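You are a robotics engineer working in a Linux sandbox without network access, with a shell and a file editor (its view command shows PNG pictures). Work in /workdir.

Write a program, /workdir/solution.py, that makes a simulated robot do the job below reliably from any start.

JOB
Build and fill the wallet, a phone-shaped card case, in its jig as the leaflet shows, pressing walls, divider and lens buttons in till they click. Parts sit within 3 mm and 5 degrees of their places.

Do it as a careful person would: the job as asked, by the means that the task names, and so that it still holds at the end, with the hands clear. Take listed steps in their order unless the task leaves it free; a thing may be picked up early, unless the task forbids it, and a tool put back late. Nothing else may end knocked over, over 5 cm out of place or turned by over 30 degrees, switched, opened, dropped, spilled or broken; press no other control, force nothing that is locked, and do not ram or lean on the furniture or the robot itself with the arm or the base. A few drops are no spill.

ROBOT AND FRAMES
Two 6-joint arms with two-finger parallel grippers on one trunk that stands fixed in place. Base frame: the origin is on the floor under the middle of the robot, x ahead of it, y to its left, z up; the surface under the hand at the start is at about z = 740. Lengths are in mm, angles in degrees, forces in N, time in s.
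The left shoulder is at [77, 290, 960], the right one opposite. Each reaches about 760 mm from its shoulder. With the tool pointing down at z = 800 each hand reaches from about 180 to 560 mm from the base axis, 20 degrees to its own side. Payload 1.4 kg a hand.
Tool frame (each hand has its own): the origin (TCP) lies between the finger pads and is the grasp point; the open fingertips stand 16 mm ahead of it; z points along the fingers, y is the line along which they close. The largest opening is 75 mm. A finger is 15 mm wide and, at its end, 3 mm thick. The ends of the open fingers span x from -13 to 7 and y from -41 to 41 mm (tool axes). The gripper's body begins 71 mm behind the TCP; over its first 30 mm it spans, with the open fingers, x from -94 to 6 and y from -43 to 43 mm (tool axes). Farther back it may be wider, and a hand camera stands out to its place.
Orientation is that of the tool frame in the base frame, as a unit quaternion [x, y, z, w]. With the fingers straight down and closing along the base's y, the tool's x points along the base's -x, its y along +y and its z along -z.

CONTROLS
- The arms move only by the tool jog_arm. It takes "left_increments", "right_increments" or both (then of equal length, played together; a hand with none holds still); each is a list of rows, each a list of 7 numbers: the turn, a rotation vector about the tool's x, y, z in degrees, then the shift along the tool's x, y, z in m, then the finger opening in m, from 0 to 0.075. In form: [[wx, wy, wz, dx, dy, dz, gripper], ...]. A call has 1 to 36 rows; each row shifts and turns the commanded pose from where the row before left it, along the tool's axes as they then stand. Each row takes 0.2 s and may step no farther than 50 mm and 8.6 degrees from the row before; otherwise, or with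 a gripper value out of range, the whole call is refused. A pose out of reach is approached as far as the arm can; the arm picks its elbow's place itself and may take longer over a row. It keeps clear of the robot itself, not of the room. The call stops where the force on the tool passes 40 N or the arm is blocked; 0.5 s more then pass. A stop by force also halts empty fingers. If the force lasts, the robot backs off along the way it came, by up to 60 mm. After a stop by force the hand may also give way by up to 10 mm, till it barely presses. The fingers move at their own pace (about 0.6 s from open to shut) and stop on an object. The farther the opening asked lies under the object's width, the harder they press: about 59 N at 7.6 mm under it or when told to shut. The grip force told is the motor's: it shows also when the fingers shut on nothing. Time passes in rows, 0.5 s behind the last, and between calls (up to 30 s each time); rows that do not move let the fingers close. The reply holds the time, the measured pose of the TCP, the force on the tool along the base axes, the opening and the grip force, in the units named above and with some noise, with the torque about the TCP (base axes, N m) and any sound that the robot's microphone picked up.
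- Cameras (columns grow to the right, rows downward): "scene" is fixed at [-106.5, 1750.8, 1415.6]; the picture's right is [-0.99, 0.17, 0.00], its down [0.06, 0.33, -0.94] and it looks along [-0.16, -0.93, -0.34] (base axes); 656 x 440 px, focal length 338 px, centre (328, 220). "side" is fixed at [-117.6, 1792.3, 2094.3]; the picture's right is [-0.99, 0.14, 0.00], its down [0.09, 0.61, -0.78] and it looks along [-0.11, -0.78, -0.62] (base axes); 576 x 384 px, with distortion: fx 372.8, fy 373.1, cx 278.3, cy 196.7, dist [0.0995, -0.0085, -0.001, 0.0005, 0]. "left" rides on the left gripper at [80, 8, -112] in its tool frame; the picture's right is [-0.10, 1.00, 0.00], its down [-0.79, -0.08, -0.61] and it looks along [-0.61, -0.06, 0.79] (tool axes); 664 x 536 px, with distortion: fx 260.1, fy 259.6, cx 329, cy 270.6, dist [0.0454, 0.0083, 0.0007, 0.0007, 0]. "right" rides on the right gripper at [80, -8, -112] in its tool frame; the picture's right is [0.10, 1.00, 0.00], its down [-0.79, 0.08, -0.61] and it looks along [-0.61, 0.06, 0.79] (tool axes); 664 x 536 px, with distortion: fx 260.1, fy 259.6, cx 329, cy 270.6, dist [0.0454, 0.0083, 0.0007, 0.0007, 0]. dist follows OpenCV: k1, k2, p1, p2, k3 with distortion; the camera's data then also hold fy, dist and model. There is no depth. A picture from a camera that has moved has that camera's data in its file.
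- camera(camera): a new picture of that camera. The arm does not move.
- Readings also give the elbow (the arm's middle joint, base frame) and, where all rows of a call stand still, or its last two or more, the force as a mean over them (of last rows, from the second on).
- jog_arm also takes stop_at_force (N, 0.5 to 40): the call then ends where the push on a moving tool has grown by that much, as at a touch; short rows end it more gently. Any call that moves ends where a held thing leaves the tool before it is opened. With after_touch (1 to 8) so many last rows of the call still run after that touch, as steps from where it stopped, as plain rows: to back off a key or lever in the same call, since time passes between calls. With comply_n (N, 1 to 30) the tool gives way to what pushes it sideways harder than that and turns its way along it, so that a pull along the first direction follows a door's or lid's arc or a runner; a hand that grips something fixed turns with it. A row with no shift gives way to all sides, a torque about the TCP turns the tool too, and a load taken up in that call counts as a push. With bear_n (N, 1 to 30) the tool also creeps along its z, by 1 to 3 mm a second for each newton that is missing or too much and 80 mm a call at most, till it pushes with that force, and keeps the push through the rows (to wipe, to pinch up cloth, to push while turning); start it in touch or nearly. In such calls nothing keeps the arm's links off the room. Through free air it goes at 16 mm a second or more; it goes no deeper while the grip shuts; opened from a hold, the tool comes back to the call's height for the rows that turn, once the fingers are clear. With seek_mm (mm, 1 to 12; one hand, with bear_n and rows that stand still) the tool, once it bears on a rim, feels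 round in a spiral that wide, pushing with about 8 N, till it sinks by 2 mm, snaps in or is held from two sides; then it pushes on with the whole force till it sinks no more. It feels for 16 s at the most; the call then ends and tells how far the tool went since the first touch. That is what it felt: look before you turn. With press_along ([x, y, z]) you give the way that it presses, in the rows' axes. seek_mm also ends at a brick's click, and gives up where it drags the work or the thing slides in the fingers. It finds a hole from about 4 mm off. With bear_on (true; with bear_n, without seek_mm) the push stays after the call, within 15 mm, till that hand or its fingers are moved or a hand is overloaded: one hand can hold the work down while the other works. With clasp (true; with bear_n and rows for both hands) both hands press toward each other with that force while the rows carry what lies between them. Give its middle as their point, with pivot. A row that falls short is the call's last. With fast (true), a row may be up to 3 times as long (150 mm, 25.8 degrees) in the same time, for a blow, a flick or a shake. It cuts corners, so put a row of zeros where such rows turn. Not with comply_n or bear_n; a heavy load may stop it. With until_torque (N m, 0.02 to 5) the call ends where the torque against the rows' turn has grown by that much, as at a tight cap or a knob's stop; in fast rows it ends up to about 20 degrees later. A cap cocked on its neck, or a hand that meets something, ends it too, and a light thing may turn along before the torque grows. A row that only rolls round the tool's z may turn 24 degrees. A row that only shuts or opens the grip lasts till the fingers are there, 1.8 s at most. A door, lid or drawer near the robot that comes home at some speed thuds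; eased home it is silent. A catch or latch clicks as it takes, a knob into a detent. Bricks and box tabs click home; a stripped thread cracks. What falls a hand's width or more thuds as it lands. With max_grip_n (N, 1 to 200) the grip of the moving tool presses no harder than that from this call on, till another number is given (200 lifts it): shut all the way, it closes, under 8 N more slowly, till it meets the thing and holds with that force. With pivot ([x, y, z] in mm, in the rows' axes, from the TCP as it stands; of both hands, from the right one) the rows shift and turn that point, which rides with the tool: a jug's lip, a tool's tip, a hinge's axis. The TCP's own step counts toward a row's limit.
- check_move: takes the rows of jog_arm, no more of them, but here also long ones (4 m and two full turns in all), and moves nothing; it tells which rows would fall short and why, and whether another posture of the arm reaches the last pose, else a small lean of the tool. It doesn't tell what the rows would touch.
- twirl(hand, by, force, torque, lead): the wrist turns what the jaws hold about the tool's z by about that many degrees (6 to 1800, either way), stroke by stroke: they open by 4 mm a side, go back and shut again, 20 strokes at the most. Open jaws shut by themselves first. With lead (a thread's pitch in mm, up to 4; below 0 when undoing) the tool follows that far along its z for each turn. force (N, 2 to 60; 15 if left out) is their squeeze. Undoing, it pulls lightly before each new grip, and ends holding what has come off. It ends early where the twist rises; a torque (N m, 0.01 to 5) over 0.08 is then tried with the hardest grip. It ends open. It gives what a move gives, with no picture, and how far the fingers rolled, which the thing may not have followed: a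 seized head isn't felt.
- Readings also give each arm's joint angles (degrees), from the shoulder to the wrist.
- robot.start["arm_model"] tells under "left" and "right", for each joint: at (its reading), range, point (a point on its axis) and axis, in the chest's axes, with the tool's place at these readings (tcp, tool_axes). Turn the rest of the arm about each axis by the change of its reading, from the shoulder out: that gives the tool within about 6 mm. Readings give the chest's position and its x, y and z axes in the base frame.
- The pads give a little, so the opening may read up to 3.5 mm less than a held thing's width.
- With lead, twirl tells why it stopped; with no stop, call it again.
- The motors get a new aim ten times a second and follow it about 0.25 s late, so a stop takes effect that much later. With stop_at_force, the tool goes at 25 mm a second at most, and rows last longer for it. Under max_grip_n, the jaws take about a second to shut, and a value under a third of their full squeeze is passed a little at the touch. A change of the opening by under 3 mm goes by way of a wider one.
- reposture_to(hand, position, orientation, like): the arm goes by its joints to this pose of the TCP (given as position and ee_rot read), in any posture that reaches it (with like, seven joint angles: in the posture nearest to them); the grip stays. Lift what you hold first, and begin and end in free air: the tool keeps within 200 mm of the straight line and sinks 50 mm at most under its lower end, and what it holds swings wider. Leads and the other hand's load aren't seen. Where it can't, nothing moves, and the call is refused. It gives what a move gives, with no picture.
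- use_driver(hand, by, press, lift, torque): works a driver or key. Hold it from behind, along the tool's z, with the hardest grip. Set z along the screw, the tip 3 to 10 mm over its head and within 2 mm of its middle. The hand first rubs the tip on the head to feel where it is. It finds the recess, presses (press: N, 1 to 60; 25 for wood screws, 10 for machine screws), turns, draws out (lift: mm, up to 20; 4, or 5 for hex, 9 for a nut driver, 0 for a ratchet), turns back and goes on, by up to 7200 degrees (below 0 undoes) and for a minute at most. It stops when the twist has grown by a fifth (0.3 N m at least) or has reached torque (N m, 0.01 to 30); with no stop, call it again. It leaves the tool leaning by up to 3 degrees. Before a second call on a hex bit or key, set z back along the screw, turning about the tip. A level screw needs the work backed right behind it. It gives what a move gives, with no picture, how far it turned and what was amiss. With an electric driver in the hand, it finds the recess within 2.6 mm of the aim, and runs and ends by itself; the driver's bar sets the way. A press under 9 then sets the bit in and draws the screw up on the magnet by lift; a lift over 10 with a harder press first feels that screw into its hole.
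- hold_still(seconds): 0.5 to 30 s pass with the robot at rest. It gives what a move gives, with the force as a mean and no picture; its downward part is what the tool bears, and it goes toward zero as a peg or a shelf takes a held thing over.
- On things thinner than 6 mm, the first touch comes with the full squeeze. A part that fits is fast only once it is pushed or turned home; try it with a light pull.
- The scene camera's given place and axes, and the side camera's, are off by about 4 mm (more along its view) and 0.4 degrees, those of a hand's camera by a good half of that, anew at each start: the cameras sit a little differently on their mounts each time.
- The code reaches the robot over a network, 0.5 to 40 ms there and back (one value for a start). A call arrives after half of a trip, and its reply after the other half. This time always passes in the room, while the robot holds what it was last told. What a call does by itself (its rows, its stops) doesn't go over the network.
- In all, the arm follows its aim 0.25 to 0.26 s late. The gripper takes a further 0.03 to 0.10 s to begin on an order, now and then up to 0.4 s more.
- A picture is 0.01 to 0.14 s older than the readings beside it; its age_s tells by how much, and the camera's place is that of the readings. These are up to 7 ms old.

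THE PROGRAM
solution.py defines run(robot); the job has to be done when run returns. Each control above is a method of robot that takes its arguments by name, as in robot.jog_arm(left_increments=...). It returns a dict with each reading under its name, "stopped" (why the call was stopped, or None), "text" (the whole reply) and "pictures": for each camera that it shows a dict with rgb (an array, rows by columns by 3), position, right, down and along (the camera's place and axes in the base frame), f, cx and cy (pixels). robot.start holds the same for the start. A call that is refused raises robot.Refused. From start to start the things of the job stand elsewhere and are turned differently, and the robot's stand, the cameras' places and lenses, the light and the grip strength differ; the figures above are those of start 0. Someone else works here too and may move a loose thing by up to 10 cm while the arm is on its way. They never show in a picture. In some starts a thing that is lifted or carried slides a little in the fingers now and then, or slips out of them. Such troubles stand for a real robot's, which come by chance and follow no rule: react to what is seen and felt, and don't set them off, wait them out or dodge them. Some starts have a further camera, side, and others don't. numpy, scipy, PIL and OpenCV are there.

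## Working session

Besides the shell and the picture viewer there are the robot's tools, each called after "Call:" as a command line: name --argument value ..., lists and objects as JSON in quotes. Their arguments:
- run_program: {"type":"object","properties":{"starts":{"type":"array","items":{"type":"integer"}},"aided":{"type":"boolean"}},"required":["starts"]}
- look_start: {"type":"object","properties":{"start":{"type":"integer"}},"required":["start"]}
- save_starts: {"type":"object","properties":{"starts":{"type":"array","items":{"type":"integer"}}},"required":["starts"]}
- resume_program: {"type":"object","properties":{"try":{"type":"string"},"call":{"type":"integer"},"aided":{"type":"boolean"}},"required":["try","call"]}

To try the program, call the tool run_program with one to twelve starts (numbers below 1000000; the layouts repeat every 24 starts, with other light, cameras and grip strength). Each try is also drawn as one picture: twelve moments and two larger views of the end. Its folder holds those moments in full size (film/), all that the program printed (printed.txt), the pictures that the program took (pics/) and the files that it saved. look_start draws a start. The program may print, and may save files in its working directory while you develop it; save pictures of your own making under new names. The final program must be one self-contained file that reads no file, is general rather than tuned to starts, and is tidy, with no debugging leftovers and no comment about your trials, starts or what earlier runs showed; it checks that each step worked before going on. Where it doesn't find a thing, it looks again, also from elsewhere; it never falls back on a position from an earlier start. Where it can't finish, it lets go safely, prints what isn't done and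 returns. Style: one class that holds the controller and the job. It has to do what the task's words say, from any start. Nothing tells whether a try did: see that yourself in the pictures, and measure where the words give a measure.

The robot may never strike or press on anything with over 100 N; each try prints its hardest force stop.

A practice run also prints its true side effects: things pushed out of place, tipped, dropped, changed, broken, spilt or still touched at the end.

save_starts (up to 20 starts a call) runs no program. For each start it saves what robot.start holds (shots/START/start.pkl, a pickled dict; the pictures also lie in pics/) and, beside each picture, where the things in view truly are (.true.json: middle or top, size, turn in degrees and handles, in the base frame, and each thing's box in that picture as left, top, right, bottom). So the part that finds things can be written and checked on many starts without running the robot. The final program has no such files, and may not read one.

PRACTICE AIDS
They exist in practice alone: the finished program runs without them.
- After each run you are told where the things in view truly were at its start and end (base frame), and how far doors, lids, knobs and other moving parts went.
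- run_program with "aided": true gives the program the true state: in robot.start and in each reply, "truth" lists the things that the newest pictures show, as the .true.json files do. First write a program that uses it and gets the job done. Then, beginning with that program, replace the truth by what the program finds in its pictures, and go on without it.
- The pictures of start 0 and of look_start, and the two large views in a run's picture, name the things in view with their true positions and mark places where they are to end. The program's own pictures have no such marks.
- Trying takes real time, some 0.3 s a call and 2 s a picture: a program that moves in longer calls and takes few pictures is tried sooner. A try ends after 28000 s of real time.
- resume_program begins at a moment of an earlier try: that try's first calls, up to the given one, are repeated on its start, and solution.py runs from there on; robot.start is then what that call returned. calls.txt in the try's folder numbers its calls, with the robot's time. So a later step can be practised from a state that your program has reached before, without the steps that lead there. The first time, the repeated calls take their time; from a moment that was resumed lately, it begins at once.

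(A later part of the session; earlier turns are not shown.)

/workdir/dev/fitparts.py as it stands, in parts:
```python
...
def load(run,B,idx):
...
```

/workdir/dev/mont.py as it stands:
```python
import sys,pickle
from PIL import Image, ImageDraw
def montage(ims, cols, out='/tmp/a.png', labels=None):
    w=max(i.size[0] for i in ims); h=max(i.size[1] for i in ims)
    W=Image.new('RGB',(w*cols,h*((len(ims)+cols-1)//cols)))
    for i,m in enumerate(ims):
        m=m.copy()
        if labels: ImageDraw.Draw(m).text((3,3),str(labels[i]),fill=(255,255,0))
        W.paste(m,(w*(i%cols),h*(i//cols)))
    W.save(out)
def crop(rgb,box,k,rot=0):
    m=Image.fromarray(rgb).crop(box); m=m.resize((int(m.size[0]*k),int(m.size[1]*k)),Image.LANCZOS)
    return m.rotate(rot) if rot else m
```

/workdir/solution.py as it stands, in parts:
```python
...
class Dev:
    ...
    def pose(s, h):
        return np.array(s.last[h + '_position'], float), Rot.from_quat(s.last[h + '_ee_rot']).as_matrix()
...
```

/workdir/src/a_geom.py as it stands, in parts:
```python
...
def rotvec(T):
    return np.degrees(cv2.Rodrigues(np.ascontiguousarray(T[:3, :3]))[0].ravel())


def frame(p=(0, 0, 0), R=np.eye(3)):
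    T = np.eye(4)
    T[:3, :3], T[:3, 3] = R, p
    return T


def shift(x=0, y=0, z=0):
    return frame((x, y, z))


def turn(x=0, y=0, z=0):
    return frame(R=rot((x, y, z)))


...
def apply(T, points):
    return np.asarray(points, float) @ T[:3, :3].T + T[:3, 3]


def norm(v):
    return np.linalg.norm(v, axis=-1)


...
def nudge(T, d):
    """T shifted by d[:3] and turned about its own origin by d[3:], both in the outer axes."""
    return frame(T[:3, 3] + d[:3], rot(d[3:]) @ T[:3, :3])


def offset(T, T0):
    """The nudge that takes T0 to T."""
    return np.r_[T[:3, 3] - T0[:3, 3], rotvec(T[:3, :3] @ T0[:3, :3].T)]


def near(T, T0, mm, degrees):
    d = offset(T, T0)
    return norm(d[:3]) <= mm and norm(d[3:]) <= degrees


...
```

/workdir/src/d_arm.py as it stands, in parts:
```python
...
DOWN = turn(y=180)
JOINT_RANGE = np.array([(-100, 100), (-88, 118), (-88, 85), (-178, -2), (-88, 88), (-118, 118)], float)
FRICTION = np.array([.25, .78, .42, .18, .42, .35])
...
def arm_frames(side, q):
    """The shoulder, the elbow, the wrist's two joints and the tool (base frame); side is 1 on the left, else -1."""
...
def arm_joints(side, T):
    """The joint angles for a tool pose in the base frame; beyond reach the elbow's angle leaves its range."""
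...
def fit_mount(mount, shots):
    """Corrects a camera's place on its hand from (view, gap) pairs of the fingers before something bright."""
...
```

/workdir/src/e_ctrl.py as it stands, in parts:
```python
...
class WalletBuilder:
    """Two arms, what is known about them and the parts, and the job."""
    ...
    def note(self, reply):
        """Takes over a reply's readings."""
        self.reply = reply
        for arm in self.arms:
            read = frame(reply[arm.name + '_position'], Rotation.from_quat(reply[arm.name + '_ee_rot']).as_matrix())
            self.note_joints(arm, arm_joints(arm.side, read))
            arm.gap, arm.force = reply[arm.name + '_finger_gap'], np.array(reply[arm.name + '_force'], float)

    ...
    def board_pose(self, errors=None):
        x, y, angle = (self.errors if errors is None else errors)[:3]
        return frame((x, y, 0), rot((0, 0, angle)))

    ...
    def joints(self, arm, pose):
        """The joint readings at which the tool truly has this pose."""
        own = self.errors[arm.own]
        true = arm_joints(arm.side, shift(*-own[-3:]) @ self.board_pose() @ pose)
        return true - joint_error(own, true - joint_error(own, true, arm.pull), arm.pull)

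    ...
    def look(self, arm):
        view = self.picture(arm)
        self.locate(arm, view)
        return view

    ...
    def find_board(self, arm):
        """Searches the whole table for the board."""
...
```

```bash
cd /workdir && cat >> src/d_arm.py <<'E'


def finger_points():
    heights = np.array((16, 14, 12, 9, 6, 2, -3, -10, -20, -32, -45, -60))
    backs = np.interp(heights, (-43, -10, 6, 16), (-46, -25, -12, -1.5))
    outers = np.interp(heights, (-40, -6, 16), (27, 7.3, 2.5))
    return np.array([(x, y, z) for z, back, outer in zip(heights, backs, outers)
                     for x in np.linspace(back, 7, 5 if z > 10 else 7) for y in (0, outer)])


FINGER_POINTS = finger_points()
BODY_POINTS = np.array([*itertools.product((-94, -60, -25, 8), (-48, -24, 0, 24, 48), (-70, -100)),
                        *itertools.product((-80, -8), (-35, 35), (-135, -190)),
                        *itertools.product((40, 65, 98), (-30, 0, 30), (-96, -135))], float)


def hand_points(gap):
    """Points all over a hand, in the tool's frame."""
    finger = FINGER_POINTS + (0, gap / 2, 0)
    return np.vstack([finger, finger * (1, -1, 1), BODY_POINTS])


def arm_spine(side, q):
    """Points along an arm's links (base frame) that have about 45 mm of arm round them."""
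    shoulder, elbow, pitch, wrist, tool = arm_frames(side, q)
    return np.vstack([np.linspace(shoulder[:3, 3], elbow[:3, 3], 4), apply(elbow, np.linspace((30, 0, 60), (245, 0, 60), 5)),
                      apply(pitch, [(25, 0, -50)]), apply(tool, [(-44, 0, -166), (-44, 0, -115)])])
E
cat >> src/e_ctrl.py <<'E'

    # ------------------------------------------------------------ moving

    def other(self, arm):
        return self.arms[arm is self.arms[0]]

    def jog(self, arm, aims, **options):
        """Sends the arm's aim through these poses (base frame, as read), a row for each or more."""
        rows, last = [], np.array(arm.aim)
        for aim in aims:
            step = inv(last) @ aim
            spin, n = rotvec(step), int(max(norm(step[:3, 3]) / 45, norm(rotvec(step)) / 8)) + 1
            rows += [[*spin / n, *step[:3, 3] @ rot(spin * i / n) / n / 1000, arm.opening / 1000] for i in range(n)]
            last = aim
        arm.aim, rows = last, np.array(rows).tolist()
        for first in range(0, len(rows), 36):
            self.note(self.robot.jog_arm(**{arm.name + '_increments': rows[first:first + 36]}, **options))
            if self.reply['stopped'] or 'short by' in self.reply['text']:
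                arm.aim, arm.pull = arm_frames(arm.side, arm.q)[-1], np.zeros(6)
                return False
        return True

    def drive(self, arm, path, **options):
        """Moves through joint readings in free air, leading each joint by what its friction holds it back."""
        q, aims = arm.q, []
        arm.aim = arm_frames(arm.side, q + arm.pull * FRICTION)[-1]
        for goal in path:
            moves = np.abs(goal - q) > .015
            q, arm.pull = np.where(moves, goal, q), np.where(moves, np.sign(goal - q), arm.pull)
            aims.append(arm_frames(arm.side, np.clip(q + arm.pull * FRICTION, *JOINT_RANGE.T))[-1])
        return self.jog(arm, aims + aims[-1:], **options)

    def line(self, arm, start, end, step):
        """Joint readings along a straight line, step mm apart."""
        d = offset(end, start)
        n = int(max(norm(d[:3]), 5 * norm(d[3:])) / step) + 1
        return [self.joints(arm, nudge(start, d * (i + 1) / n)) for i in range(n)]

    def glide(self, arm, pose, step=15., **options):
        return self.drive(arm, self.line(arm, self.tool(arm), pose, step), **options)

    def settle(self, arm, pose, within=.4):
        """Glides to a pose and makes up for what the joints stay behind."""
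        for _ in range(4):
            if not self.glide(arm, pose):
                return False
            if near(self.tool(arm) @ TIP, pose @ TIP, within, within):
                break
        return True

    def set_opening(self, arm, opening, **options):
        arm.opening = float(np.clip(opening, 0, 75))
        arm.aim = np.eye(4) if arm.aim is None else arm.aim
        return self.jog(arm, [arm.aim] * 3, **options)

    def travel(self, arm, pose):
        start, height = self.tool(arm), 800.
        path = []
        q0, q1 = arm.q, self.joints(arm, pose)
        n = int(max(np.abs(q1 - q0).max() / 7, norm(pose[:3, 3] - start[:3, 3]) / 35)) + 1
        for i in range(n + 1):
            T = self.tool(arm, q0 + (q1 - q0) * i / n)
            path.append(shift(z=max(0, height - apply(T, hand_points(arm.gap))[:, 2].min())) @ T)
        qs = self.line(arm, start, path[0], 20)
        qs += qs[-1:] + [self.joints(arm, T) for T in path] + [self.joints(arm, path[-1])] + self.line(arm, path[-1], pose, 20)
        return self.drive(arm, qs)

    def rest(self, arm):
        self.travel(arm, inv(self.board_pose()) @ shift(250, 330 * arm.side, 980) @ DOWN)

    def calibrate(self, arm):
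        """Finds the fingertips in the hand's camera, against the white back."""
        self.travel(arm, shift(-12, -10, 800) @ turn(z=90) @ turn(y=-15) @ DOWN)
        shots = []
        for opening in (60, 10):
            self.set_opening(arm, opening)
            shots.append((self.look(arm), arm.gap))
        arm.mount, share = fit_mount(arm.given_mount, shots)
        return share
E
cat >> src/d_arm.py <<'E'
E
sed -i 's/^DOWN = turn(y=180)/DOWN, TIP = turn(y=180), shift(3, 0, 12)/' src/d_arm.py
cat > dev/h.py <<'E'


# ================================================================ dev harness
import pickle, time, os, sys, traceback
np.set_printoptions(suppress=True, linewidth=200, precision=2)
LOG = []
def log(*a):
    LOG.append(' '.join(str(x) for x in a))
class Proxy:
    def __init__(s, robot):
        s.r = robot; s.start = robot.start; s.Refused = robot.Refused; s.calls = []; s.truth = robot.start.get('truth')
    def __getattr__(s, name):
        def call(**kw):
            t = time.time(); r = getattr(s.r, name)(**kw)
            if r.get('truth'): s.truth = r['truth']
            s.calls.append((name, kw, {k: ({c: {a: b for a, b in p.items() if a != 'rgb'} for c, p in v.items()} if k == 'pictures' else v) for k, v in r.items()}, time.time() - t))
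            return r
        return call
def odd(text):
    return [l for l in text.split('\n') if l and not l.startswith(('left_', 'right_', 'clock', 'chest', 'right joints', 'left joints', 'truth'))]
class Dev(WalletBuilder):
    def n(s): return len(s.robot.calls)
    def jog(s, arm, aims, **o):
        ok = super().jog(arm, aims, **o)
        log(s.n(), 'jog', arm.name[0], len(aims), o or '', 'tip', (s.tool(arm) @ TIP)[:3, 3], 'F', arm.force, 'gap', arm.gap, s.reply[arm.name + '_finger_force'], s.reply['stopped'] or '', *odd(s.reply['text']))
        return ok
    def locate(s, arm, view):
        g = s.tool(arm); super().locate(arm, view)
        log(s.n(), 'look', arm.name[0], 'trust %.2f' % view.trust, 'innov', offset(s.tool(arm) @ TIP, g @ TIP))
    def true(s, name):
        out = []
        for t in s.robot.truth:
            if name in t['name']: out.append(t)
        return out
def run(robot):
    p = Proxy(robot); t0 = time.time()
    try:
        experiment(p)
    except Exception:
        log(traceback.format_exc()); print(traceback.format_exc()[-900:])
    open('log.txt', 'w').write('\n'.join(LOG) + '\n')
    pickle.dump(({k: ({c: {a: b for a, b in q.items() if a != 'rgb'} for c, q in v.items()} if k == 'pictures' else v) for k, v in p.start.items()}, p.calls), open('calls.pkl', 'wb'))
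    print('calls', len(p.calls), 'real %.0f s' % (time.time() - t0), 'in calls %.0f s' % sum(c[3] for c in p.calls))
E
cat > dev/mk.sh <<'E'
#!/bin/bash
# usage: dev/mk.sh [experiment.py]
cd /workdir
if [ -n "$1" ]; then cat src/*.py dev/h.py "$@" > solution.py; else cat src/*.py > solution.py; fi
python3 -m py_compile solution.py && wc -l solution.py
E
chmod +x dev/mk.sh
cat > dev/e6.py <<'E'
def experiment(robot):
    print(os.getcwd(), os.path.exists('/workdir/dev/h.py'), os.listdir('.'))
    w = Dev(robot); L, R = w.arms
    for a in w.arms:
        a.opening = 0; w.travel(a, inv(w.board_pose()) @ shift(300, 200 * a.side, 980) @ DOWN)
    w.find_board(R); w.look(L); w.rest(L)
    log('calib', w.calibrate(R), offset(R.mount, R.given_mount))
    rng = np.random.default_rng(1); w.set_opening(R, 0)
    for base in (shift(50, 0, 785) @ turn(z=90) @ DOWN, shift(0, 34, 785) @ turn(z=0) @ turn(y=-20) @ DOWN):
        w.travel(R, base); w.look(R)
        for i in range(5):
            goal = nudge(base, np.r_[rng.normal(size=3) * 3, rng.normal(size=3) * .7])
            for k in range(3):
                w.glide(R, goal); e1 = offset(w.tool(R) @ TIP, goal @ TIP); w.look(R)
                log('  ERR', i, k, e1, offset(w.tool(R) @ TIP, goal @ TIP))
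    # press tests
    for base in (shift(-30, 0, 775) @ turn(z=90) @ DOWN, shift(-30, 0, 775) @ turn(z=90) @ turn(y=-25) @ DOWN):
        w.travel(R, base); w.look(R)
        w.glide(R, shift(z=-3) @ base)
        for i in range(7):
            w.jog(R, [shift(z=-3) @ R.aim] * 2)
            log('  PRESS', arm_joints(-1, R.aim) - R.q, offset(R.aim, arm_frames(-1, R.q)[-1]), w.reply['right_ft_torque'])
            if i in (3, 6): w.look(R)
        w.jog(R, [shift(z=24) @ R.aim] * 2); w.look(R)
        w.glide(R, shift(z=-3) @ base)
        w.jog(R, [R.aim] * 12, bear_n=15); log(w.reply['right_ft_torque']); w.look(R)
        log('  q', R.q); w.jog(R, [R.aim] * 3); log('  q', R.q)
        w.jog(R, [shift(z=20) @ R.aim] * 2); log('  q', R.q); w.look(R)
    log(w.errors[R.own].reshape(-1)[:24].reshape(4, 6), np.sqrt(np.diag(w.doubt))[R.own][:24].reshape(4, 6))
E
dev/mk.sh dev/e6.py
```

```text
866 solution.py
```

Call:
run_program --starts '[3]' --aided true

```text
start 3: the program ran to its end; ended at 107 s after 115 calls; force stops 0; side effects: wl back is still touched; picture: runs/008_start3/film.png
truly, at the start (base frame, mm): sim pocket insert middle [459.0, -45.0, 759.0], turned 0.0 degrees; red sim card middle [287.0, 10.0, 756.0], turned -90.0 degrees; green sim card middle [287.0, -45.0, 756.0], turned -90.0 degrees; orange eject pin middle [287.0, -103.0, 757.0], turned -90.0 degrees; yellow travel card middle [283.0, -295.0, 756.0], turned -90.0 degrees; purple travel card middle [363.0, -295.0, 756.0], turned -90.0 degrees; blue wallet cover middle [455.0, -248.0, 761.0], turned -90.0 degrees; long wall strip middle [229.0, 49.0, 751.0], turned -175.0 degrees; long wall strip middle [407.0, 278.0, 751.0], turned -54.0 degrees; white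 end wall middle [465.0, 31.0, 753.0], turned -130.0 degrees; grey end wall middle [229.0, -92.0, 748.0], turned -51.0 degrees; divider strip middle [479.0, 261.0, 753.0], turned 159.0 degrees; black lens button middle [217.0, -207.0, 745.0], turned 160.0 degrees; black lens button middle [347.0, -410.0, 745.0], turned -74.0 degrees; slotted wallet back middle [375.0, -45.0, 751.0], turned -90.0 degrees; wallet parts board middle [375.0, -45.0, 748.0], turned -90.0 degrees
truly, at the end (base frame, mm): sim pocket insert middle [459.0, -45.0, 759.0], turned 0.0 degrees; red sim card middle [287.0, 10.0, 756.0], turned -90.0 degrees; green sim card middle [287.0, -45.0, 756.0], turned -90.0 degrees; orange eject pin middle [287.0, -102.0, 757.0], turned -90.0 degrees; yellow travel card middle [283.0, -295.0, 756.0], turned -90.0 degrees; purple travel card middle [363.0, -295.0, 756.0], turned -90.0 degrees; blue wallet cover middle [455.0, -248.0, 761.0], turned -90.0 degrees; long wall strip middle [229.0, 49.0, 751.0], turned -175.0 degrees; long wall strip middle [407.0, 279.0, 751.0], turned -54.0 degrees; white end wall middle [465.0, 31.0, 753.0], turned -130.0 degrees; grey end wall middle [229.0, -92.0, 748.0], turned -50.0 degrees; divider strip middle [479.0, 261.0, 753.0], turned 159.0 degrees; slotted wallet back middle [376.0, -45.0, 751.0], turned -90.0 degrees; wallet parts board middle [375.0, -45.0, 748.0], turned -90.0 degrees; wallet leaflet middle [671.0, -105.0, 873.0], turned -97.0 degrees; projector parts board middle [595.0, -45.0, 392.0], turned -90.0 degrees
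/workdir/runs/008_start3 True ['.link', 'solution.py', 'printed.txt', 'pics']
calls 115 real 147 s in calls 140 s
```

```bash
cd /workdir && cut -c1-210 runs/008_start3/log.txt | grep -v ' jog r 2  ' | grep -v '^[0-9]* look' | head -90
```

```text
1 jog l 11  tip [-200.49 -153.73  969.58] F [ 0.7 -0.3  0.2] gap 0.0 38.6 
2 jog r 8  tip [ 198.95 -154.6   964.62] F [-0.6 -0.5 -1. ] gap 0.0 38.4 
5 jog l 10  tip [-373.42 -123.71  968.52] F [ 0.8 -1.  -0.6] gap 0.0 38.7 
6 jog r 14  tip [-12.58  -8.8  789.83] F [0.  0.5 1.4] gap 0.0 38.8 
7 jog r 3  tip [-12.18  -9.24 788.23] F [0.6 0.2 0.6] gap 59.5 0.0 
9 jog r 3  tip [ -8.16  -9.98 787.44] F [-1.5 -1.7  0.6] gap 9.0 0.0 
calib 0.9852941176470589 [-3.73  1.69  0.37 -0.09 -0.1   0.01]
11 jog r 3  tip [ -7.98  -9.51 787.65] F [-1.6 -0.7 -0.1] gap 0.0 37.9 
12 jog r 9  tip [ 50.47  -0.63 775.06] F [-0.5 -0.7  1.7] gap 0.0 38.3 
  ERR 0 0 [-1.14  0.57  0.01  0.04 -0.13 -0.08] [-1.19 -0.48 -0.34  0.   -0.23  0.06]
  ERR 0 1 [-0.44  0.6   0.09  0.13 -0.07 -0.02] [-0.65  0.57 -0.31  0.16 -0.15 -0.03]
  ERR 0 2 [ 0.61 -1.33  1.08 -0.22  0.17  0.21] [ 0.56 -1.06  1.18 -0.14  0.03  0.17]
  ERR 1 0 [ 0.1   0.86  0.11 -0.05  0.01 -0.2 ] [ 0.87  1.45  0.67 -0.08 -0.01 -0.46]
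  ERR 1 1 [-0.58 -0.16 -0.34  0.16  0.15  0.03] [-0.53 -0.06 -0.33  0.21  0.09  0.1 ]
  ERR 1 2 [-1.24 -0.34  0.96 -0.12  0.33  0.41] [-1.48 -0.31  1.34 -0.12  0.33  0.39]
  ERR 2 0 [ 2.51  0.19 -1.06  0.03 -0.44 -0.03] [ 2.01  0.64 -1.04  0.06 -0.4  -0.1 ]
  ERR 2 1 [-0.01 -1.01 -0.89 -0.07  0.03 -0.05] [-0.11 -0.93 -0.76 -0.13  0.08 -0.06]
  ERR 2 2 [-0.1   2.08  1.19  0.44  0.04  0.01] [-0.42  2.35  1.67  0.46 -0.05  0.04]
  ERR 3 0 [ 0.04 -4.02 -2.79 -0.82  0.05  0.43] [-0.08 -3.22 -2.27 -0.7   0.13  0.29]
  ERR 3 1 [ 0.17  1.83  0.35  0.49 -0.07 -0.38] [-0.1   1.55  0.23  0.48 -0.18 -0.35]
  ERR 3 2 [-1.09  0.35  1.26  0.24  0.18  0.06] [-0.8   0.3   1.32  0.17  0.15  0.02]
  ERR 4 0 [ 1.52  0.59  0.75 -0.03  0.08  0.03] [ 1.62  0.92  0.71  0.13 -0.07 -0.1 ]
  ERR 4 1 [-0.33 -0.85 -0.75 -0.38  0.05  0.02] [-0.4  -1.1  -0.65 -0.42  0.07  0.01]
  ERR 4 2 [ 1.15 -0.83 -1.77 -0.01 -0.13  0.02] [ 1.03 -0.99 -1.39 -0.12 -0.23  0.03]
44 jog r 23  tip [  1.39  24.03 775.11] F [-1.2 -0.9  1.5] gap 0.0 37.9 
46 jog r 6  tip [  7.17  20.84 770.89] F [2.  1.4 0.1] gap 0.0 37.9 
  ERR 0 0 [ -0.37 -10.14  -0.67  -4.2   -0.29  10.97] [-0.04 -9.99 -0.25 -4.14 -0.26 10.93]
48 jog r 5  tip [  9.08  22.79 771.06] F [ 1.6  1.3 -0.2] gap 0.0 37.6 
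  ERR 0 1 [ 1.54 -8.19 -0.49 -3.43 -0.36 10.9 ] [ 2.04 -8.33 -0.19 -3.49 -0.41 10.87]
50 jog r 5  tip [  6.54  23.4  772.83] F [-1.8 -2.5  0.5] gap 0.0 38.1 
  ERR 0 2 [-1.   -7.58  1.27 -3.42 -0.22 10.74] [-0.55 -7.82  1.61 -3.55 -0.24 10.73]
52 jog r 5  tip [  1.42  17.4  772.02] F [-2.4 -2.6  0.8] gap 0.0 38.7 
  ERR 1 0 [  1.49 -11.66  -1.2   -5.     0.16  12.64] [  2.1  -11.92  -1.18  -5.02   0.13  12.5 ]
54 jog r 6  tip [  0.1   19.58 774.85] F [-2.6 -1.6  0.4] gap 0.0 38.8 
  ERR 1 1 [ 0.17 -9.48  1.63 -4.59 -0.23 12.83] [ 0.68 -9.64  2.36 -4.62 -0.15 12.77]
56 jog r 6  tip [  1.42  15.24 770.69] F [-0.7  1.2  1.4] gap 0.0 37.4 
  ERR 1 2 [  1.49 -13.82  -2.53  -5.32   0.09  12.67] [  2.31 -13.76  -2.15  -5.36   0.07  12.49]
58 jog r 6  tip [  2.01  19.11 771.38] F [ 0.6  0.9 -1.6] gap 0.0 37.3 
  ERR 2 0 [  0.95 -12.06  -1.02  -4.83  -0.27  11.93] [  0.69 -12.52  -0.64  -4.82  -0.24  12.03]
60 jog r 6  tip [  1.07  23.21 772.75] F [ 1.5  1.2 -0.6] gap 0.0 38.5 
  ERR 2 1 [ 0.01 -7.96  0.35 -3.83  0.09 11.93] [ 0.43 -7.72  0.75 -3.82  0.04 11.92]
62 jog r 6  tip [  1.07  21.83 773.83] F [ 1.6  0.5 -0.5] gap 0.0 38.4 
  ERR 2 2 [ 0.01 -9.35  1.43 -3.95  0.08 11.89] [ 0.93 -9.56  1.58 -4.08 -0.02 11.84]
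64 jog r 6  tip [  2.06  28.01 774.86] F [-2.3 -2.4  0.6] gap 0.0 37.8 
  ERR 3 0 [-0.9  -8.54  1.21 -3.56  0.37 11.19] [-0.79 -8.79  1.24 -3.68  0.3  11.11]
66 jog r 5  tip [  6.81  25.04 772.01] F [-3.  -1.4  1.5] gap 0.0 38.3 
  ERR 3 1 [  3.85 -11.51  -1.64  -4.43  -0.23  10.78] [  4.35 -11.42  -1.01  -4.45  -0.33  10.73]
68 jog r 5  tip [  0.61  31.04 776.8 ] F [-0.8 -1.3 -0.6] gap 0.0 38.6 
  ERR 3 2 [-2.35 -5.51  3.15 -3.11  0.79 10.72] [-1.96 -5.97  3.48 -3.17  0.79 10.68]
70 jog r 5  tip [  5.52  19.44 773.7 ] F [ 3.7  4.2 -1.9] gap 0.0 38.2 
  ERR 4 0 [  1.41 -11.34  -1.77  -4.73   0.1   11.92] [  1.88 -11.5   -1.8   -4.8    0.03  11.83]
72 jog r 6  tip [  3.7   21.16 777.73] F [ 0.4 -0.3 -0.1] gap 0.0 38.1 
  ERR 4 1 [-0.41 -9.62  2.27 -4.32  0.04 12.14] [-0.19 -9.78  2.58 -4.4   0.01 12.05]
74 jog r 6  tip [  4.75  18.91 773.14] F [0.1 0.5 0.5] gap 0.0 38.1 
  ERR 4 2 [  0.64 -11.87  -2.33  -4.48   0.12  11.95] [  1.14 -12.21  -2.2   -4.57   0.05  11.88]
76 jog r 21  tip [-30.12  -2.8  764.95] F [ 0.5 -0.3 -0.2] gap 0.0 38.2 
  PRESS [ 0.3   1.05  0.4  -0.36 -0.02 -0.23] [-4.99 -1.08 -8.98 -0.7   0.83  0.07] [-0.03, 0.01, 0.02]
  PRESS [ 0.29  1.35  0.53 -0.79 -0.02 -0.22] [ -4.99  -1.18 -11.78  -0.7    0.83   0.07] [0.0, 0.05, 0.02]
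  PRESS [ 0.29  1.67  0.63 -1.21 -0.02 -0.22] [ -4.99  -1.18 -14.58  -0.7    0.83   0.07] [-0.08, 0.06, 0.03]
  PRESS [ 0.32  2.02  0.7  -1.63 -0.02 -0.25] [ -5.09  -0.98 -17.48  -0.7    0.83   0.07] [-0.04, 0.05, 0.03]
  PRESS [ 0.38  2.32  0.83 -2.06 -0.02 -0.31] [ -5.49  -0.68 -20.28  -0.7    0.83   0.07] [-0.06, 0.01, -0.05]
  PRESS [ 0.28  2.67  0.87 -2.44 -0.02 -0.2 ] [ -4.89  -1.28 -23.08  -0.7    0.83   0.07] [-0.1, 0.0, 0.0]
  PRESS [ 0.28  2.99  1.04 -2.93 -0.02 -0.21] [ -5.09  -1.38 -26.18  -0.7    0.83   0.07] [-0.09, 0.04, -0.02]
91 jog r 12 {'bear_n': 15} tip [-31.07  -4.52 756.46] F [-3.2 -3.7 12.8] gap 0.0 38.5 
[-0.07, -0.01, -0.06]
  q [ 39.15  52.11 -11.93 -41.78   1.27 -38.66]
93 jog r 3  tip [-30.8   -4.04 758.7 ] F [-3.3 -4.2 13.1] gap 0.0 38.3 
  q [ 39.09  52.16 -11.9  -41.82   1.39 -38.65]
  q [ 39.08  52.06 -12.05 -41.57   1.39 -38.64]
96 jog r 15  tip [-32.51   5.19 759.79] F [-2.2 -1.8 11.9] gap 0.0 38.0 
  PRESS [-0.24 -0.36  0.51  0.7  -0.02 -0.28] [-2.42 -4.97 -0.28 -0.51  0.59 -0.5 ] [-0.06, 0.09, -0.01]
  PRESS [-0.29  0.04  0.55  0.34  0.07 -0.26] [-2.42 -5.07 -2.98 -0.51  0.7  -0.5 ] [-0.07, 0.11, -0.01]
  PRESS [-0.32  0.43  0.59 -0.1   0.08 -0.23] [-2.12 -5.07 -5.58 -0.51  0.7  -0.5 ] [-0.04, 0.1, -0.05]
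  PRESS [-0.33  0.8   0.72 -0.6   0.08 -0.22] [-2.12 -5.17 -8.28 -0.51  0.7  -0.5 ] [-0.09, 0.13, -0.04]
  PRESS [-0.33  1.21  0.82 -1.11  0.08 -0.22] [ -2.12  -5.17 -11.18  -0.51   0.7   -0.5 ] [-0.1, 0.12, -0.05]
  PRESS [-0.31  1.64  0.91 -1.59  0.03 -0.47] [ -2.22  -5.07 -14.18  -0.46   0.71  -0.72] [-0.12, 0.16, -0.03]
  PRESS [-0.31  2.05  0.99 -2.08  0.03 -0.47] [ -2.22  -5.07 -16.98  -0.46   0.71  -0.72] [-0.1, 0.14, -0.02]
111 jog r 12 {'bear_n': 15} tip [-34.05   4.05 759.06] F [-7.9 -3.2 14.7] gap 0.0 38.7 
[-0.04, 0.05, -0.02]
  q [ 45.55  38.71  13.   -70.76 -17.01 -43.3 ]
113 jog r 3  tip [-34.47   3.61 759.68] F [-7.3 -2.6 15.1] gap 0.0 38.5 
  q [ 45.53  38.74  13.   -70.75 -16.87 -43.27]
  q [ 45.45  38.6   12.73 -69.98 -16.93 -43.71]
[[-0.27 -0.15  1.4  -0.3  -0.41  0.44]
 [ 0.06 -0.23  0.48  0.6   0.19  0.22]
 [-0.14 -0.04 -0.01 -0.01 -0.05 -0.01]
 [ 0.13 -0.15  0.46 -0.31  0.13  0.09]] [[0.58 0.26 0.39 0.3  0.16 0.25]
 [0.36 0.4  0.58 0.42 0.39 0.22]
 [0.01 0.01 0.01 0.01 0.01 0.01]
 [0.18 0.17 0.17 0.18 0.17 0.15]]
```

```bash
cd /workdir
grep -E ' jog r 2  |look' runs/008_start3/log.txt | sed -n '28,32p;45,80p' | cut -c1-150; cat > dev/aims.py <<'E'
exec(open('/workdir/dev/lib.py').read())
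def aims(run,h):
    S,C=pickle.load(open(f'/workdir/runs/{run}/calls.pkl','rb')); sd=1 if h=='left' else -1
    rd=lambda r: frame(r[h+'_position'],Rotation.from_quat(r[h+'_ee_rot']).as_matrix())
    A=rd(S); out=[]
    for i,(n,kw,r,t) in enumerate(C):
        if n=='jog_arm' and h+'_increments' in kw:
            for row in kw[h+'_increments']: A=A@frame(np.array(row[3:6])*1000,rot(row[:3]))
            out.append((i+1,arm_joints(sd,A),arm_joints(sd,rd(r)),r,kw,t))
    return out
E
cat > /tmp/t.py <<'E'
exec(open('dev/aims.py').read())
O=aims('008_start3','right')
for a,b in zip(O[4:21],O[5:22]): print(b[0],'dcmd',b[1]-a[1],'dq',b[2]-a[2],'cmd-q',b[1]-b[2],round(b[5],2))
E
python3 /tmp/t.py
```

```text
36 jog r 2  tip [ 46.42  -3.46 774.29] F [-0.9 -1.2  0.4] gap 0.0 38.6 
37 look r trust 0.75 innov [ 0.3  -0.33 -0.07 -0.08 -0.05 -0.02]
38 jog r 2  tip [ 43.36  -8.14 773.24] F [-1.5 -1.4  0.4] gap 0.0 38.2 
39 look r trust 0.76 innov [ 0.25  0.25 -0.17  0.02 -0.04 -0.01]
40 jog r 2  tip [ 41.52  -9.58 771.74] F [-0.5 -0.4  0.3] gap 0.0 38.3 
63 look r trust 0.87 innov [ 0.43  0.07  0.19 -0.03 -0.03 -0.02]
65 look r trust 0.88 innov [-0.26 -0.   -0.1   0.    0.01 -0.  ]
67 look r trust 0.88 innov [ 0.03  0.11  0.21  0.04 -0.01 -0.01]
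69 look r trust 0.88 innov [-0.07 -0.14 -0.05 -0.02 -0.    0.06]
71 look r trust 0.87 innov [ 0.28 -0.21 -0.26 -0.02 -0.04 -0.02]
73 look r trust 0.88 innov [-0.22 -0.04  0.06  0.01  0.03 -0.02]
75 look r trust 0.87 innov [-0.02 -0.08  0.15 -0.02  0.01  0.  ]
77 look r trust 0.85 innov [ 2.38 -0.75 -0.43 -0.3  -0.26 -0.06]
78 jog r 2  tip [-29.17  -2.08 759.  ] F [1.5 0.4 3.4] gap 0.0 38.5 
79 jog r 2  tip [-29.17  -2.08 758.8 ] F [1.3 1.4 3. ] gap 0.0 37.8 
80 jog r 2  tip [-29.27  -2.07 758.61] F [1.3 0.2 5.1] gap 0.0 38.6 
81 jog r 2  tip [-29.26  -2.08 758.41] F [1. 0. 6.] gap 0.0 38.7 
82 jog r 2  tip [-29.06  -1.98 758.31] F [0.2 0.  6.7] gap 0.0 38.5 
83 look r trust 0.85 innov [ 0.25 -0.13  0.51 -0.06 -0.01 -0.  ]
84 jog r 2  tip [-28.53  -1.71 758.62] F [0.5 0.4 7.3] gap 0.0 37.7 
85 jog r 2  tip [-29.12  -2.3  758.42] F [ 0.3 -0.2  9.1] gap 0.0 38.1 
86 jog r 2  tip [-29.22  -2.09 758.52] F [-1.5 -2.2  9.6] gap 0.0 38.6 
87 look r trust 0.84 innov [ 0.09 -0.05  0.54 -0.02  0.01  0.01]
88 jog r 2  tip [-28.85  -2.17 760.36] F [0.9 0.4 1.6] gap 0.0 38.5 
89 look r trust 0.84 innov [-0.05  0.07 -0.97 -0.03  0.01 -0.01]
90 jog r 2  tip [-30.01  -4.9  760.07] F [-0.3  0.7 -1. ] gap 0.0 38.1 
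92 look r trust 0.80 innov [0.27 0.47 2.24 0.03 0.11 0.01]
94 jog r 2  tip [-30.91  -3.83 760.  ] F [ 1.1 -0.2  7.7] gap 0.0 38.2 
95 look r trust 0.80 innov [ 0.19 -0.47 -0.73 -0.11 -0.03  0.03]
97 look r trust 0.82 innov [-1.94 -1.86  0.05  0.1   0.48  0.53]
98 jog r 2  tip [-34.86   3.09 760.12] F [-0.6  1.4  8.3] gap 0.0 38.3 
99 jog r 2  tip [-34.76   3.18 759.92] F [-1.6 -0.6 10.1] gap 0.0 38.3 
100 jog r 2  tip [-34.85   3.21 759.63] F [-2.8 -0.3 11.4] gap 0.0 38.1 
101 jog r 2  tip [-34.85   2.91 759.23] F [-3.1 -0.3 12.4] gap 0.0 37.8 
102 jog r 2  tip [-34.94   2.91 758.94] F [-3.4 -1.4 14. ] gap 0.0 38.1 
103 look r trust 0.77 innov [ 0.5   0.57  0.54  0.02  0.08 -0.11]
104 jog r 2  tip [-34.44   3.48 759.38] F [-4.  -2.8 13.2] gap 0.0 38.2 
105 jog r 2  tip [-34.34   3.58 759.38] F [-4.6 -1.8 16.5] gap 0.0 38.2 
106 jog r 2  tip [-34.34   3.57 759.18] F [-5.2 -1.5 17.9] gap 0.0 38.8 
107 look r trust 0.78 innov [ 0.12  0.02  0.34  0.   -0.    0.  ]
108 jog r 2  tip [-34.13   3.79 761.08] F [-0.7  0.8  6.3] gap 0.0 38.2 
12 dcmd [-12.     6.41  -5.97  10.44  11.35  11.17] dq [-12.15   6.08  -5.96  10.34  11.14  10.99] cmd-q [0.05 0.66 0.02 0.12 0.01 0.12] 1.89
14 dcmd [-0.28  1.52 -3.11  1.88  0.55  0.76] dq [-0.09  1.68 -2.48  1.82  0.31  0.45] cmd-q [-0.14  0.49 -0.61  0.19  0.25  0.44] 0.82
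16 dcmd [-0.27 -1.72  1.05 -0.51  0.2   0.22] dq [-0.17 -0.14  0.06 -0.33  0.03  0.17] cmd-q [-0.24 -1.08  0.37  0.01  0.42  0.49] 0.8
18 dcmd [-0.13 -0.11  0.16  0.38  0.21  0.16] dq [-0.14 -0.41  0.39  0.21  0.37  0.37] cmd-q [-0.23 -0.79  0.14  0.18  0.26  0.27] 0.81
20 dcmd [ 1.33 -0.28  0.54 -1.41 -2.02 -1.64] dq [ 0.93 -0.16  0.22 -0.88 -1.39 -1.27] cmd-q [ 0.17 -0.92  0.46 -0.36 -0.36 -0.09] 0.76
22 dcmd [ 0.26 -0.12  0.37 -0.33 -0.03  0.9 ] dq [ 0.33 -0.22  0.52 -0.55 -0.02  0.24] cmd-q [ 0.1  -0.81  0.31 -0.13 -0.37  0.56] 0.79
24 dcmd [-0.58  1.69 -1.12  0.74  0.86 -0.  ] dq [-0.31  0.18 -0.42  0.53  0.44  0.31] cmd-q [-0.16  0.7  -0.39  0.08  0.05  0.25] 0.8
26 dcmd [ 0.63 -1.7   2.06 -1.58 -1.29 -1.8 ] dq [ 0.31 -0.17  1.26 -1.18 -1.   -1.1 ] cmd-q [ 0.15 -0.83  0.42 -0.31 -0.25 -0.45] 0.82
28 dcmd [ 0.13 -0.15  0.   -0.    1.22 -0.03] dq [ 0.17 -0.11  0.16 -0.15  0.61 -0.17] cmd-q [ 0.12 -0.87  0.25 -0.16  0.37 -0.31] 0.79
30 dcmd [ 0.   -0.02 -1.03  0.5  -0.97  0.77] dq [-0.06 -0.16 -0.43  0.16 -0.39  0.18] cmd-q [ 0.19 -0.74 -0.35  0.18 -0.22  0.28] 0.79
32 dcmd [-0.81  1.69  0.89  0.31  2.18  1.19] dq [-0.44  0.63  0.14  0.56  1.85  1.47] cmd-q [-0.18  0.32  0.4  -0.07  0.12  0.  ] 0.81
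34 dcmd [-0.05 -1.87 -1.04 -0.39 -1.31 -0.92] dq [-0.13 -0.59 -0.15 -0.44 -0.95 -0.68] cmd-q [-0.11 -0.95 -0.49 -0.03 -0.25 -0.24] 0.8
36 dcmd [-0.04  1.67 -0.04  0.63  1.23  1.09] dq [ 0.1   0.01 -0.04  0.25  0.53  0.35] cmd-q [-0.25  0.7  -0.49  0.35  0.45  0.5 ] 0.8
38 dcmd [ 1.68  0.36 -0.1   0.42 -1.49 -2.45] dq [ 1.18  0.22 -0.09  0.5  -0.7  -1.51] cmd-q [ 0.24  0.84 -0.5   0.26 -0.34 -0.44] 0.82
40 dcmd [ 0.22  0.17 -0.1   0.    0.97 -0.12] dq [ 0.29  0.38 -0.26  0.2   0.33 -0.29] cmd-q [ 0.17  0.63 -0.34  0.06  0.29 -0.27] 0.81
42 dcmd [ 0.   -1.81  1.03 -0.63 -1.11  0.  ] dq [-0.03 -0.38  0.66 -0.65 -0.49  0.03] cmd-q [ 0.2  -0.79  0.02  0.08 -0.33 -0.29] 0.79
44 dcmd [  6.87   9.86 -16.78  20.68 -16.02 -86.31] dq [  6.84   7.96 -16.46  20.65 -15.77 -86.24] cmd-q [ 0.24  1.11 -0.29  0.1  -0.57 -0.36] 3.85
```

```bash
cd /workdir && python3 -c "
import pickle
S,C=pickle.load(open('runs/008_start3/calls.pkl','rb'))
print([l for l in C[90][2]['text'].split('\n') if not l.startswith('left')]); print(C[90][2].keys()); print(round(sum(c[3] for c in C if c[0]=='camera')/sum(c[0]=='camera' for c in C),2))"
cat > dev/e7.py <<'E'
def experiment(robot):
    w = WalletBuilder(robot); L, R = w.arms; R.opening = 0
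    R.aim = arm_frames(-1, R.q)[-1]; FK = lambda q: arm_frames(-1, q)[-1]
    q0 = arm_joints(-1, shift(450, -100, 830) @ turn(y=-15) @ DOWN)
    w.jog(R, [FK(R.q + (q0 - R.q) * i / 6) for i in range(1, 7)])
    out = []
    def go(tag, qs): w.jog(R, [FK(q) for q in qs]); out.append((tag, qs[-1], R.q))
    go('ramp', [q0 - 3 * FRICTION]); go('ramp', [q0 - 1.5 * FRICTION, q0])
    for i in range(1, 17): go('ramp', [q0 + .05 * i])
    rng = np.random.default_rng(0)
    for k in range(7):
        q = q0 + rng.normal(size=6) * .4
        go('d2', [q + FRICTION * a * (-1) ** i for i, a in enumerate(np.linspace(2, .6, 8))] + [q])
    for k in range(7):
        q = q0 + rng.normal(size=6) * .4
        go('d4', [q + FRICTION * a * (-1) ** (i // 2) for i, a in enumerate(np.linspace(1.7, .7, 12))] + [q])
    for k in range(7):
        q = q0 + rng.normal(size=6) * .4
        go('side', [q - 2 * FRICTION - .6] * 2 + list(np.linspace(q - .6, q, 5)))
    pickle.dump(out, open('out.pkl', 'wb'))
E
dev/mk.sh dev/e7.py
```

```text
['clock: 86.2', 'right_position: [371.1, -6.7, 769.0]', 'right_ee_rot: [-0.004, 1.0, 0.018, 0.003]', 'right_force: [-3.2, -3.7, 12.8]', 'right_mean force: [-1.55, -2.63, 8.74]', 'right_ft_torque: [-0.07, -0.01, -0.06]', 'right_finger_gap: 0.0', 'right_finger_force: 38.5', 'right_joint angles: [39.1, 52.2, 0.0, 78.1, 48.2, 88.7, 38.6]', 'right_elbow: [237.0, -156.2, 1122.0]', "right joints allow a turn about the tool's z of: [80.0, -160.0]", 'chest position: [-0.1, 0.1, 960.0]', 'chest axes: [[1.0, 0.0, 0.0002], [0.0, 1.0, 0.0001], [-0.0002, -0.0001, 1.0]]']
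dict_keys(['stopped', 'text', 'clock', 'left_position', 'left_ee_rot', 'left_force', 'left_mean force', 'left_ft_torque', 'left_finger_gap', 'left_finger_force', 'left_joint angles', 'left_elbow', 'right_position', 'right_ee_rot', 'right_force', 'right_mean force', 'right_ft_torque', 'right_finger_gap', 'right_finger_force', 'right_joint angles', 'right_elbow', "right joints allow a turn about the tool's z of", 'chest position', 'chest axes', 'truth', 'pictures'])
1.0
857 solution.py
```

Call:
run_program --starts '[3,4,5]' --aided true

```text
start 3: the program ran to its end; ended at 67 s after 40 calls; force stops 0; side effects: none; picture: runs/009_start3/film.png
truly, at the start (base frame, mm): sim pocket insert middle [459.0, -45.0, 759.0], turned 0.0 degrees; red sim card middle [287.0, 10.0, 756.0], turned -90.0 degrees; green sim card middle [287.0, -45.0, 756.0], turned -90.0 degrees; orange eject pin middle [287.0, -103.0, 757.0], turned -90.0 degrees; yellow travel card middle [283.0, -295.0, 756.0], turned -90.0 degrees; purple travel card middle [363.0, -295.0, 756.0], turned -90.0 degrees; blue wallet cover middle [455.0, -248.0, 761.0], turned -90.0 degrees; long wall strip middle [229.0, 49.0, 751.0], turned -175.0 degrees; long wall strip middle [407.0, 278.0, 751.0], turned -54.0 degrees; white end wall middle [465.0, 31.0, 753.0], turned -130.0 degrees; grey end wall middle [229.0, -92.0, 748.0], turned -51.0 degrees; divider strip middle [479.0, 261.0, 753.0], turned 159.0 degrees; black lens button middle [217.0, -207.0, 745.0], turned 160.0 degrees; black lens button middle [347.0, -410.0, 745.0], turned -74.0 degrees; slotted wallet back middle [375.0, -45.0, 751.0], turned -90.0 degrees; wallet parts board middle [375.0, -45.0,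 748.0], turned -90.0 degrees
truly, at the end (base frame, mm): sim pocket insert middle [459.0, -45.0, 759.0], turned 0.0 degrees; red sim card middle [287.0, 10.0, 756.0], turned -90.0 degrees; green sim card middle [287.0, -45.0, 756.0], turned -90.0 degrees; orange eject pin middle [287.0, -103.0, 757.0], turned -90.0 degrees; yellow travel card middle [283.0, -295.0, 756.0], turned -90.0 degrees; purple travel card middle [363.0, -295.0, 756.0], turned -90.0 degrees; blue wallet cover middle [455.0, -248.0, 761.0], turned -90.0 degrees; long wall strip middle [229.0, 49.0, 751.0], turned -175.0 degrees; long wall strip middle [407.0, 278.0, 751.0], turned -54.0 degrees; white end wall middle [465.0, 31.0, 753.0], turned -130.0 degrees; grey end wall middle [229.0, -92.0, 748.0], turned -51.0 degrees; divider strip middle [479.0, 261.0, 753.0], turned 159.0 degrees; black lens button middle [217.0, -207.0, 745.0], turned 160.0 degrees; wallet parts board middle [375.0, -45.0, 748.0], turned -90.0 degrees; slotted wallet back middle [375.0, -45.0, 751.0], turned -90.0 degrees; wallet leaflet middle [671.0, -105.0, 873.0], turned -97.0 degrees
calls 40 real 53 s in calls 53 s

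start 4: the program ran to its end; ended at 69 s after 40 calls; force stops 0; side effects: none; picture: runs/009_start4/film.png
truly, at the start (base frame, mm): sim pocket insert middle [609.0, -95.0, 759.0], turned 0.0 degrees; red sim card middle [437.0, -40.0, 756.0], turned -90.0 degrees; green sim card middle [437.0, -95.0, 756.0], turned -90.0 degrees; orange eject pin middle [437.0, -153.0, 757.0], turned -90.0 degrees; yellow travel card middle [433.0, -345.0, 756.0], turned -90.0 degrees; purple travel card middle [513.0, -345.0, 756.0], turned -90.0 degrees; blue wallet cover middle [605.0, -298.0, 761.0], turned -90.0 degrees; long wall strip middle [412.0, 41.0, 753.0], turned -167.0 degrees; long wall strip middle [363.0, -62.0, 750.0], turned -165.0 degrees; white end wall middle [544.0, 134.0, 757.0], turned -145.0 degrees; grey end wall middle [575.0, 226.0, 751.0], turned -169.0 degrees; black lens button middle [457.0, -461.0, 745.0], turned 114.0 degrees; black lens button middle [673.0, 19.0, 745.0], turned 76.0 degrees; wallet parts board middle [525.0, -95.0, 748.0], turned -90.0 degrees; slotted wallet back middle [525.0, -95.0, 751.0], turned -90.0 degrees
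truly, at the end (base frame, mm): sim pocket insert middle [609.0, -95.0, 759.0], turned 0.0 degrees; red sim card middle [437.0, -40.0, 756.0], turned -90.0 degrees; green sim card middle [437.0, -95.0, 756.0], turned -90.0 degrees; orange eject pin middle [437.0, -153.0, 757.0], turned -90.0 degrees; yellow travel card middle [433.0, -345.0, 756.0], turned -90.0 degrees; purple travel card middle [513.0, -345.0, 756.0], turned -90.0 degrees; blue wallet cover middle [605.0, -298.0, 761.0], turned -90.0 degrees; long wall strip middle [412.0, 41.0, 753.0], turned -167.0 degrees; long wall strip middle [363.0, -62.0, 750.0], turned -165.0 degrees; white end wall middle [544.0, 134.0, 757.0], turned -145.0 degrees; grey end wall middle [575.0, 226.0, 751.0], turned -169.0 degrees; divider strip middle [560.0, -125.0, 758.0], turned 15.0 degrees; black lens button middle [457.0, -461.0, 745.0], turned 114.0 degrees; black lens button middle [673.0, 19.0, 745.0], turned 76.0 degrees; slotted wallet back middle [525.0, -95.0, 751.0], turned -90.0 degrees; wallet parts board middle [525.0, -95.0, 748.0], turned -90.0 degrees
calls 40 real 54 s in calls 54 s

start 5: the program ran to its end; ended at 67 s after 40 calls; force stops 0; side effects: none; picture: runs/009_start5/film.png
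truly, at the start (base frame, mm): sim pocket insert middle [459.0, -45.0, 759.0], turned 0.0 degrees; red sim card middle [287.0, 10.0, 756.0], turned -90.0 degrees; green sim card middle [287.0, -45.0, 756.0], turned -90.0 degrees; orange eject pin middle [287.0, -103.0, 757.0], turned -90.0 degrees; yellow travel card middle [283.0, -295.0, 756.0], turned -90.0 degrees; purple travel card middle [363.0, -295.0, 756.0], turned -90.0 degrees; blue wallet cover middle [455.0, -248.0, 761.0], turned -90.0 degrees; long wall strip middle [219.0, 239.0, 750.0], turned -5.0 degrees; long wall strip middle [394.0, 115.0, 757.0], turned -135.0 degrees; white end wall middle [356.0, -53.0, 758.0], turned -85.0 degrees; grey end wall middle [345.0, 245.0, 754.0], turned 138.0 degrees; divider strip middle [204.0, -23.0, 744.0], turned 80.0 degrees; black lens button middle [313.0, 88.0, 754.0], turned 151.0 degrees; black lens button middle [308.0, 49.0, 754.0], turned 68.0 degrees; slotted wallet back middle [375.0, -45.0, 751.0], turned -90.0 degrees; wallet parts board middle [375.0, -45.0, 748.0], turned -90.0 degrees
truly, at the end (base frame, mm): sim pocket insert middle [459.0, -45.0, 759.0], turned 0.0 degrees; red sim card middle [287.0, 10.0, 756.0], turned -90.0 degrees; green sim card middle [287.0, -45.0, 756.0], turned -90.0 degrees; orange eject pin middle [287.0, -103.0, 757.0], turned -90.0 degrees; yellow travel card middle [283.0, -295.0, 756.0], turned -90.0 degrees; purple travel card middle [363.0, -295.0, 756.0], turned -90.0 degrees; blue wallet cover middle [455.0, -248.0, 761.0], turned -90.0 degrees; long wall strip middle [219.0, 239.0, 750.0], turned -5.0 degrees; long wall strip middle [394.0, 115.0, 757.0], turned -135.0 degrees; white end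 wall middle [356.0, -53.0, 758.0], turned -85.0 degrees; grey end wall middle [345.0, 245.0, 754.0], turned 138.0 degrees; divider strip middle [204.0, -23.0, 744.0], turned 80.0 degrees; black lens button middle [313.0, 88.0, 754.0], turned 151.0 degrees; black lens button middle [308.0, 49.0, 754.0], turned 68.0 degrees; slotted wallet back middle [375.0, -45.0, 751.0], turned -90.0 degrees; wallet parts board middle [375.0, -45.0, 748.0], turned -90.0 degrees
calls 40 real 53 s in calls 53 s
```

```bash
cd /workdir && python3 -c "
import pickle,numpy as np
np.set_printoptions(suppress=True,linewidth=200,precision=2)
for s in (3,4,5):
    O=pickle.load(open(f'runs/009_start{s}/out.pkl','rb'))
    r=np.array([o[2] for o in O if o[0]=='ramp'])
    if s<5: print((r[1:]-r[1]).T)
    for t in ('d2','d4','side'):
        e=np.array([o[1]-o[2] for o in O if o[0]==t]); print(s,t,e.mean(0),e.std(0))
"
```

```text
[[ 0.    0.01  0.02 -0.03  0.02 -0.04  0.02  0.12  0.22  0.26  0.27  0.32  0.33  0.3   0.38  0.43  0.47]
 [ 0.    0.12  0.2   0.21  0.17  0.65  0.65  0.64  0.76  0.68  0.79  0.95  0.94  0.95  0.95  1.03  1.08]
 [ 0.    0.33  0.34  0.48  0.69  0.66  0.66  0.67  0.73  0.84  0.74  0.66  0.67  1.23  1.31  1.38  1.26]
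 [ 0.    0.06 -0.03 -0.16 -0.21  0.31  0.32  0.32  0.61  0.47  0.52  0.63  0.64  0.41  0.34  0.6   0.72]
 [ 0.   -0.   -0.    0.24  0.28  0.66  0.65  0.64  0.73  0.67  0.83  0.98  0.98  1.04  1.03  1.23  1.13]
 [ 0.   -0.05 -0.05  0.55  0.48  0.56  0.5   0.52  0.49  0.46  0.55  0.94  0.92  0.93  0.96  0.98  0.95]]
3 d2 [-0.   -0.19  0.04 -0.13 -0.04 -0.01] [0.07 0.14 0.19 0.22 0.11 0.17]
3 d4 [ 0.03 -0.14  0.02 -0.06 -0.05 -0.08] [0.06 0.16 0.1  0.14 0.06 0.06]
3 side [ 0.27  0.53  0.37 -0.04  0.25  0.23] [0.06 0.09 0.16 0.12 0.11 0.07]
[[ 0.    0.    0.06  0.07  0.16  0.21  0.39  0.39  0.32  0.43  0.46  0.55  0.58  0.6   0.66  0.66  0.69]
 [ 0.    0.01  0.46  0.35  0.41  0.36  0.48  0.45  0.68  0.72  0.71  1.01  1.    1.14  1.14  1.21  1.28]
 [ 0.    0.01 -0.16  0.57  0.42  0.52  0.54  0.59  0.44  0.57  0.69  0.48  0.47  0.71  0.71  0.65  0.55]
 [ 0.   -0.02  0.27  0.02  0.28  0.23  0.53  0.51  0.63  0.61  0.51  0.94  0.96  0.93  0.94  1.02  1.31]
 [ 0.    0.   -0.1  -0.05  0.36  0.35  0.28  0.29  0.68  0.61  0.61  0.6   0.6   0.67  0.66  0.97  0.98]
 [ 0.    0.    0.03 -0.01  0.53  0.49  0.41  0.52  0.65  0.65  0.62  0.62  0.59  0.78  0.72  0.79  0.86]]
4 d2 [-0.02 -0.39  0.15 -0.22  0.15  0.07] [0.05 0.16 0.23 0.07 0.08 0.07]
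4 d4 [ 0.01 -0.39  0.1  -0.3   0.06  0.03] [0.08 0.08 0.14 0.15 0.08 0.13]
4 side [ 0.19  0.25  0.5  -0.29  0.34  0.14] [0.03 0.17 0.15 0.2  0.06 0.12]
5 d2 [ 0.06 -0.34  0.23 -0.2  -0.07 -0.08] [0.08 0.16 0.16 0.15 0.07 0.09]
5 d4 [ 0.01 -0.28  0.35 -0.41 -0.02  0.02] [0.08 0.17 0.2  0.1  0.11 0.11]
5 side [ 0.22  0.55  0.3  -0.04  0.09  0.14] [0.04 0.12 0.08 0.13 0.06 0.09]
```

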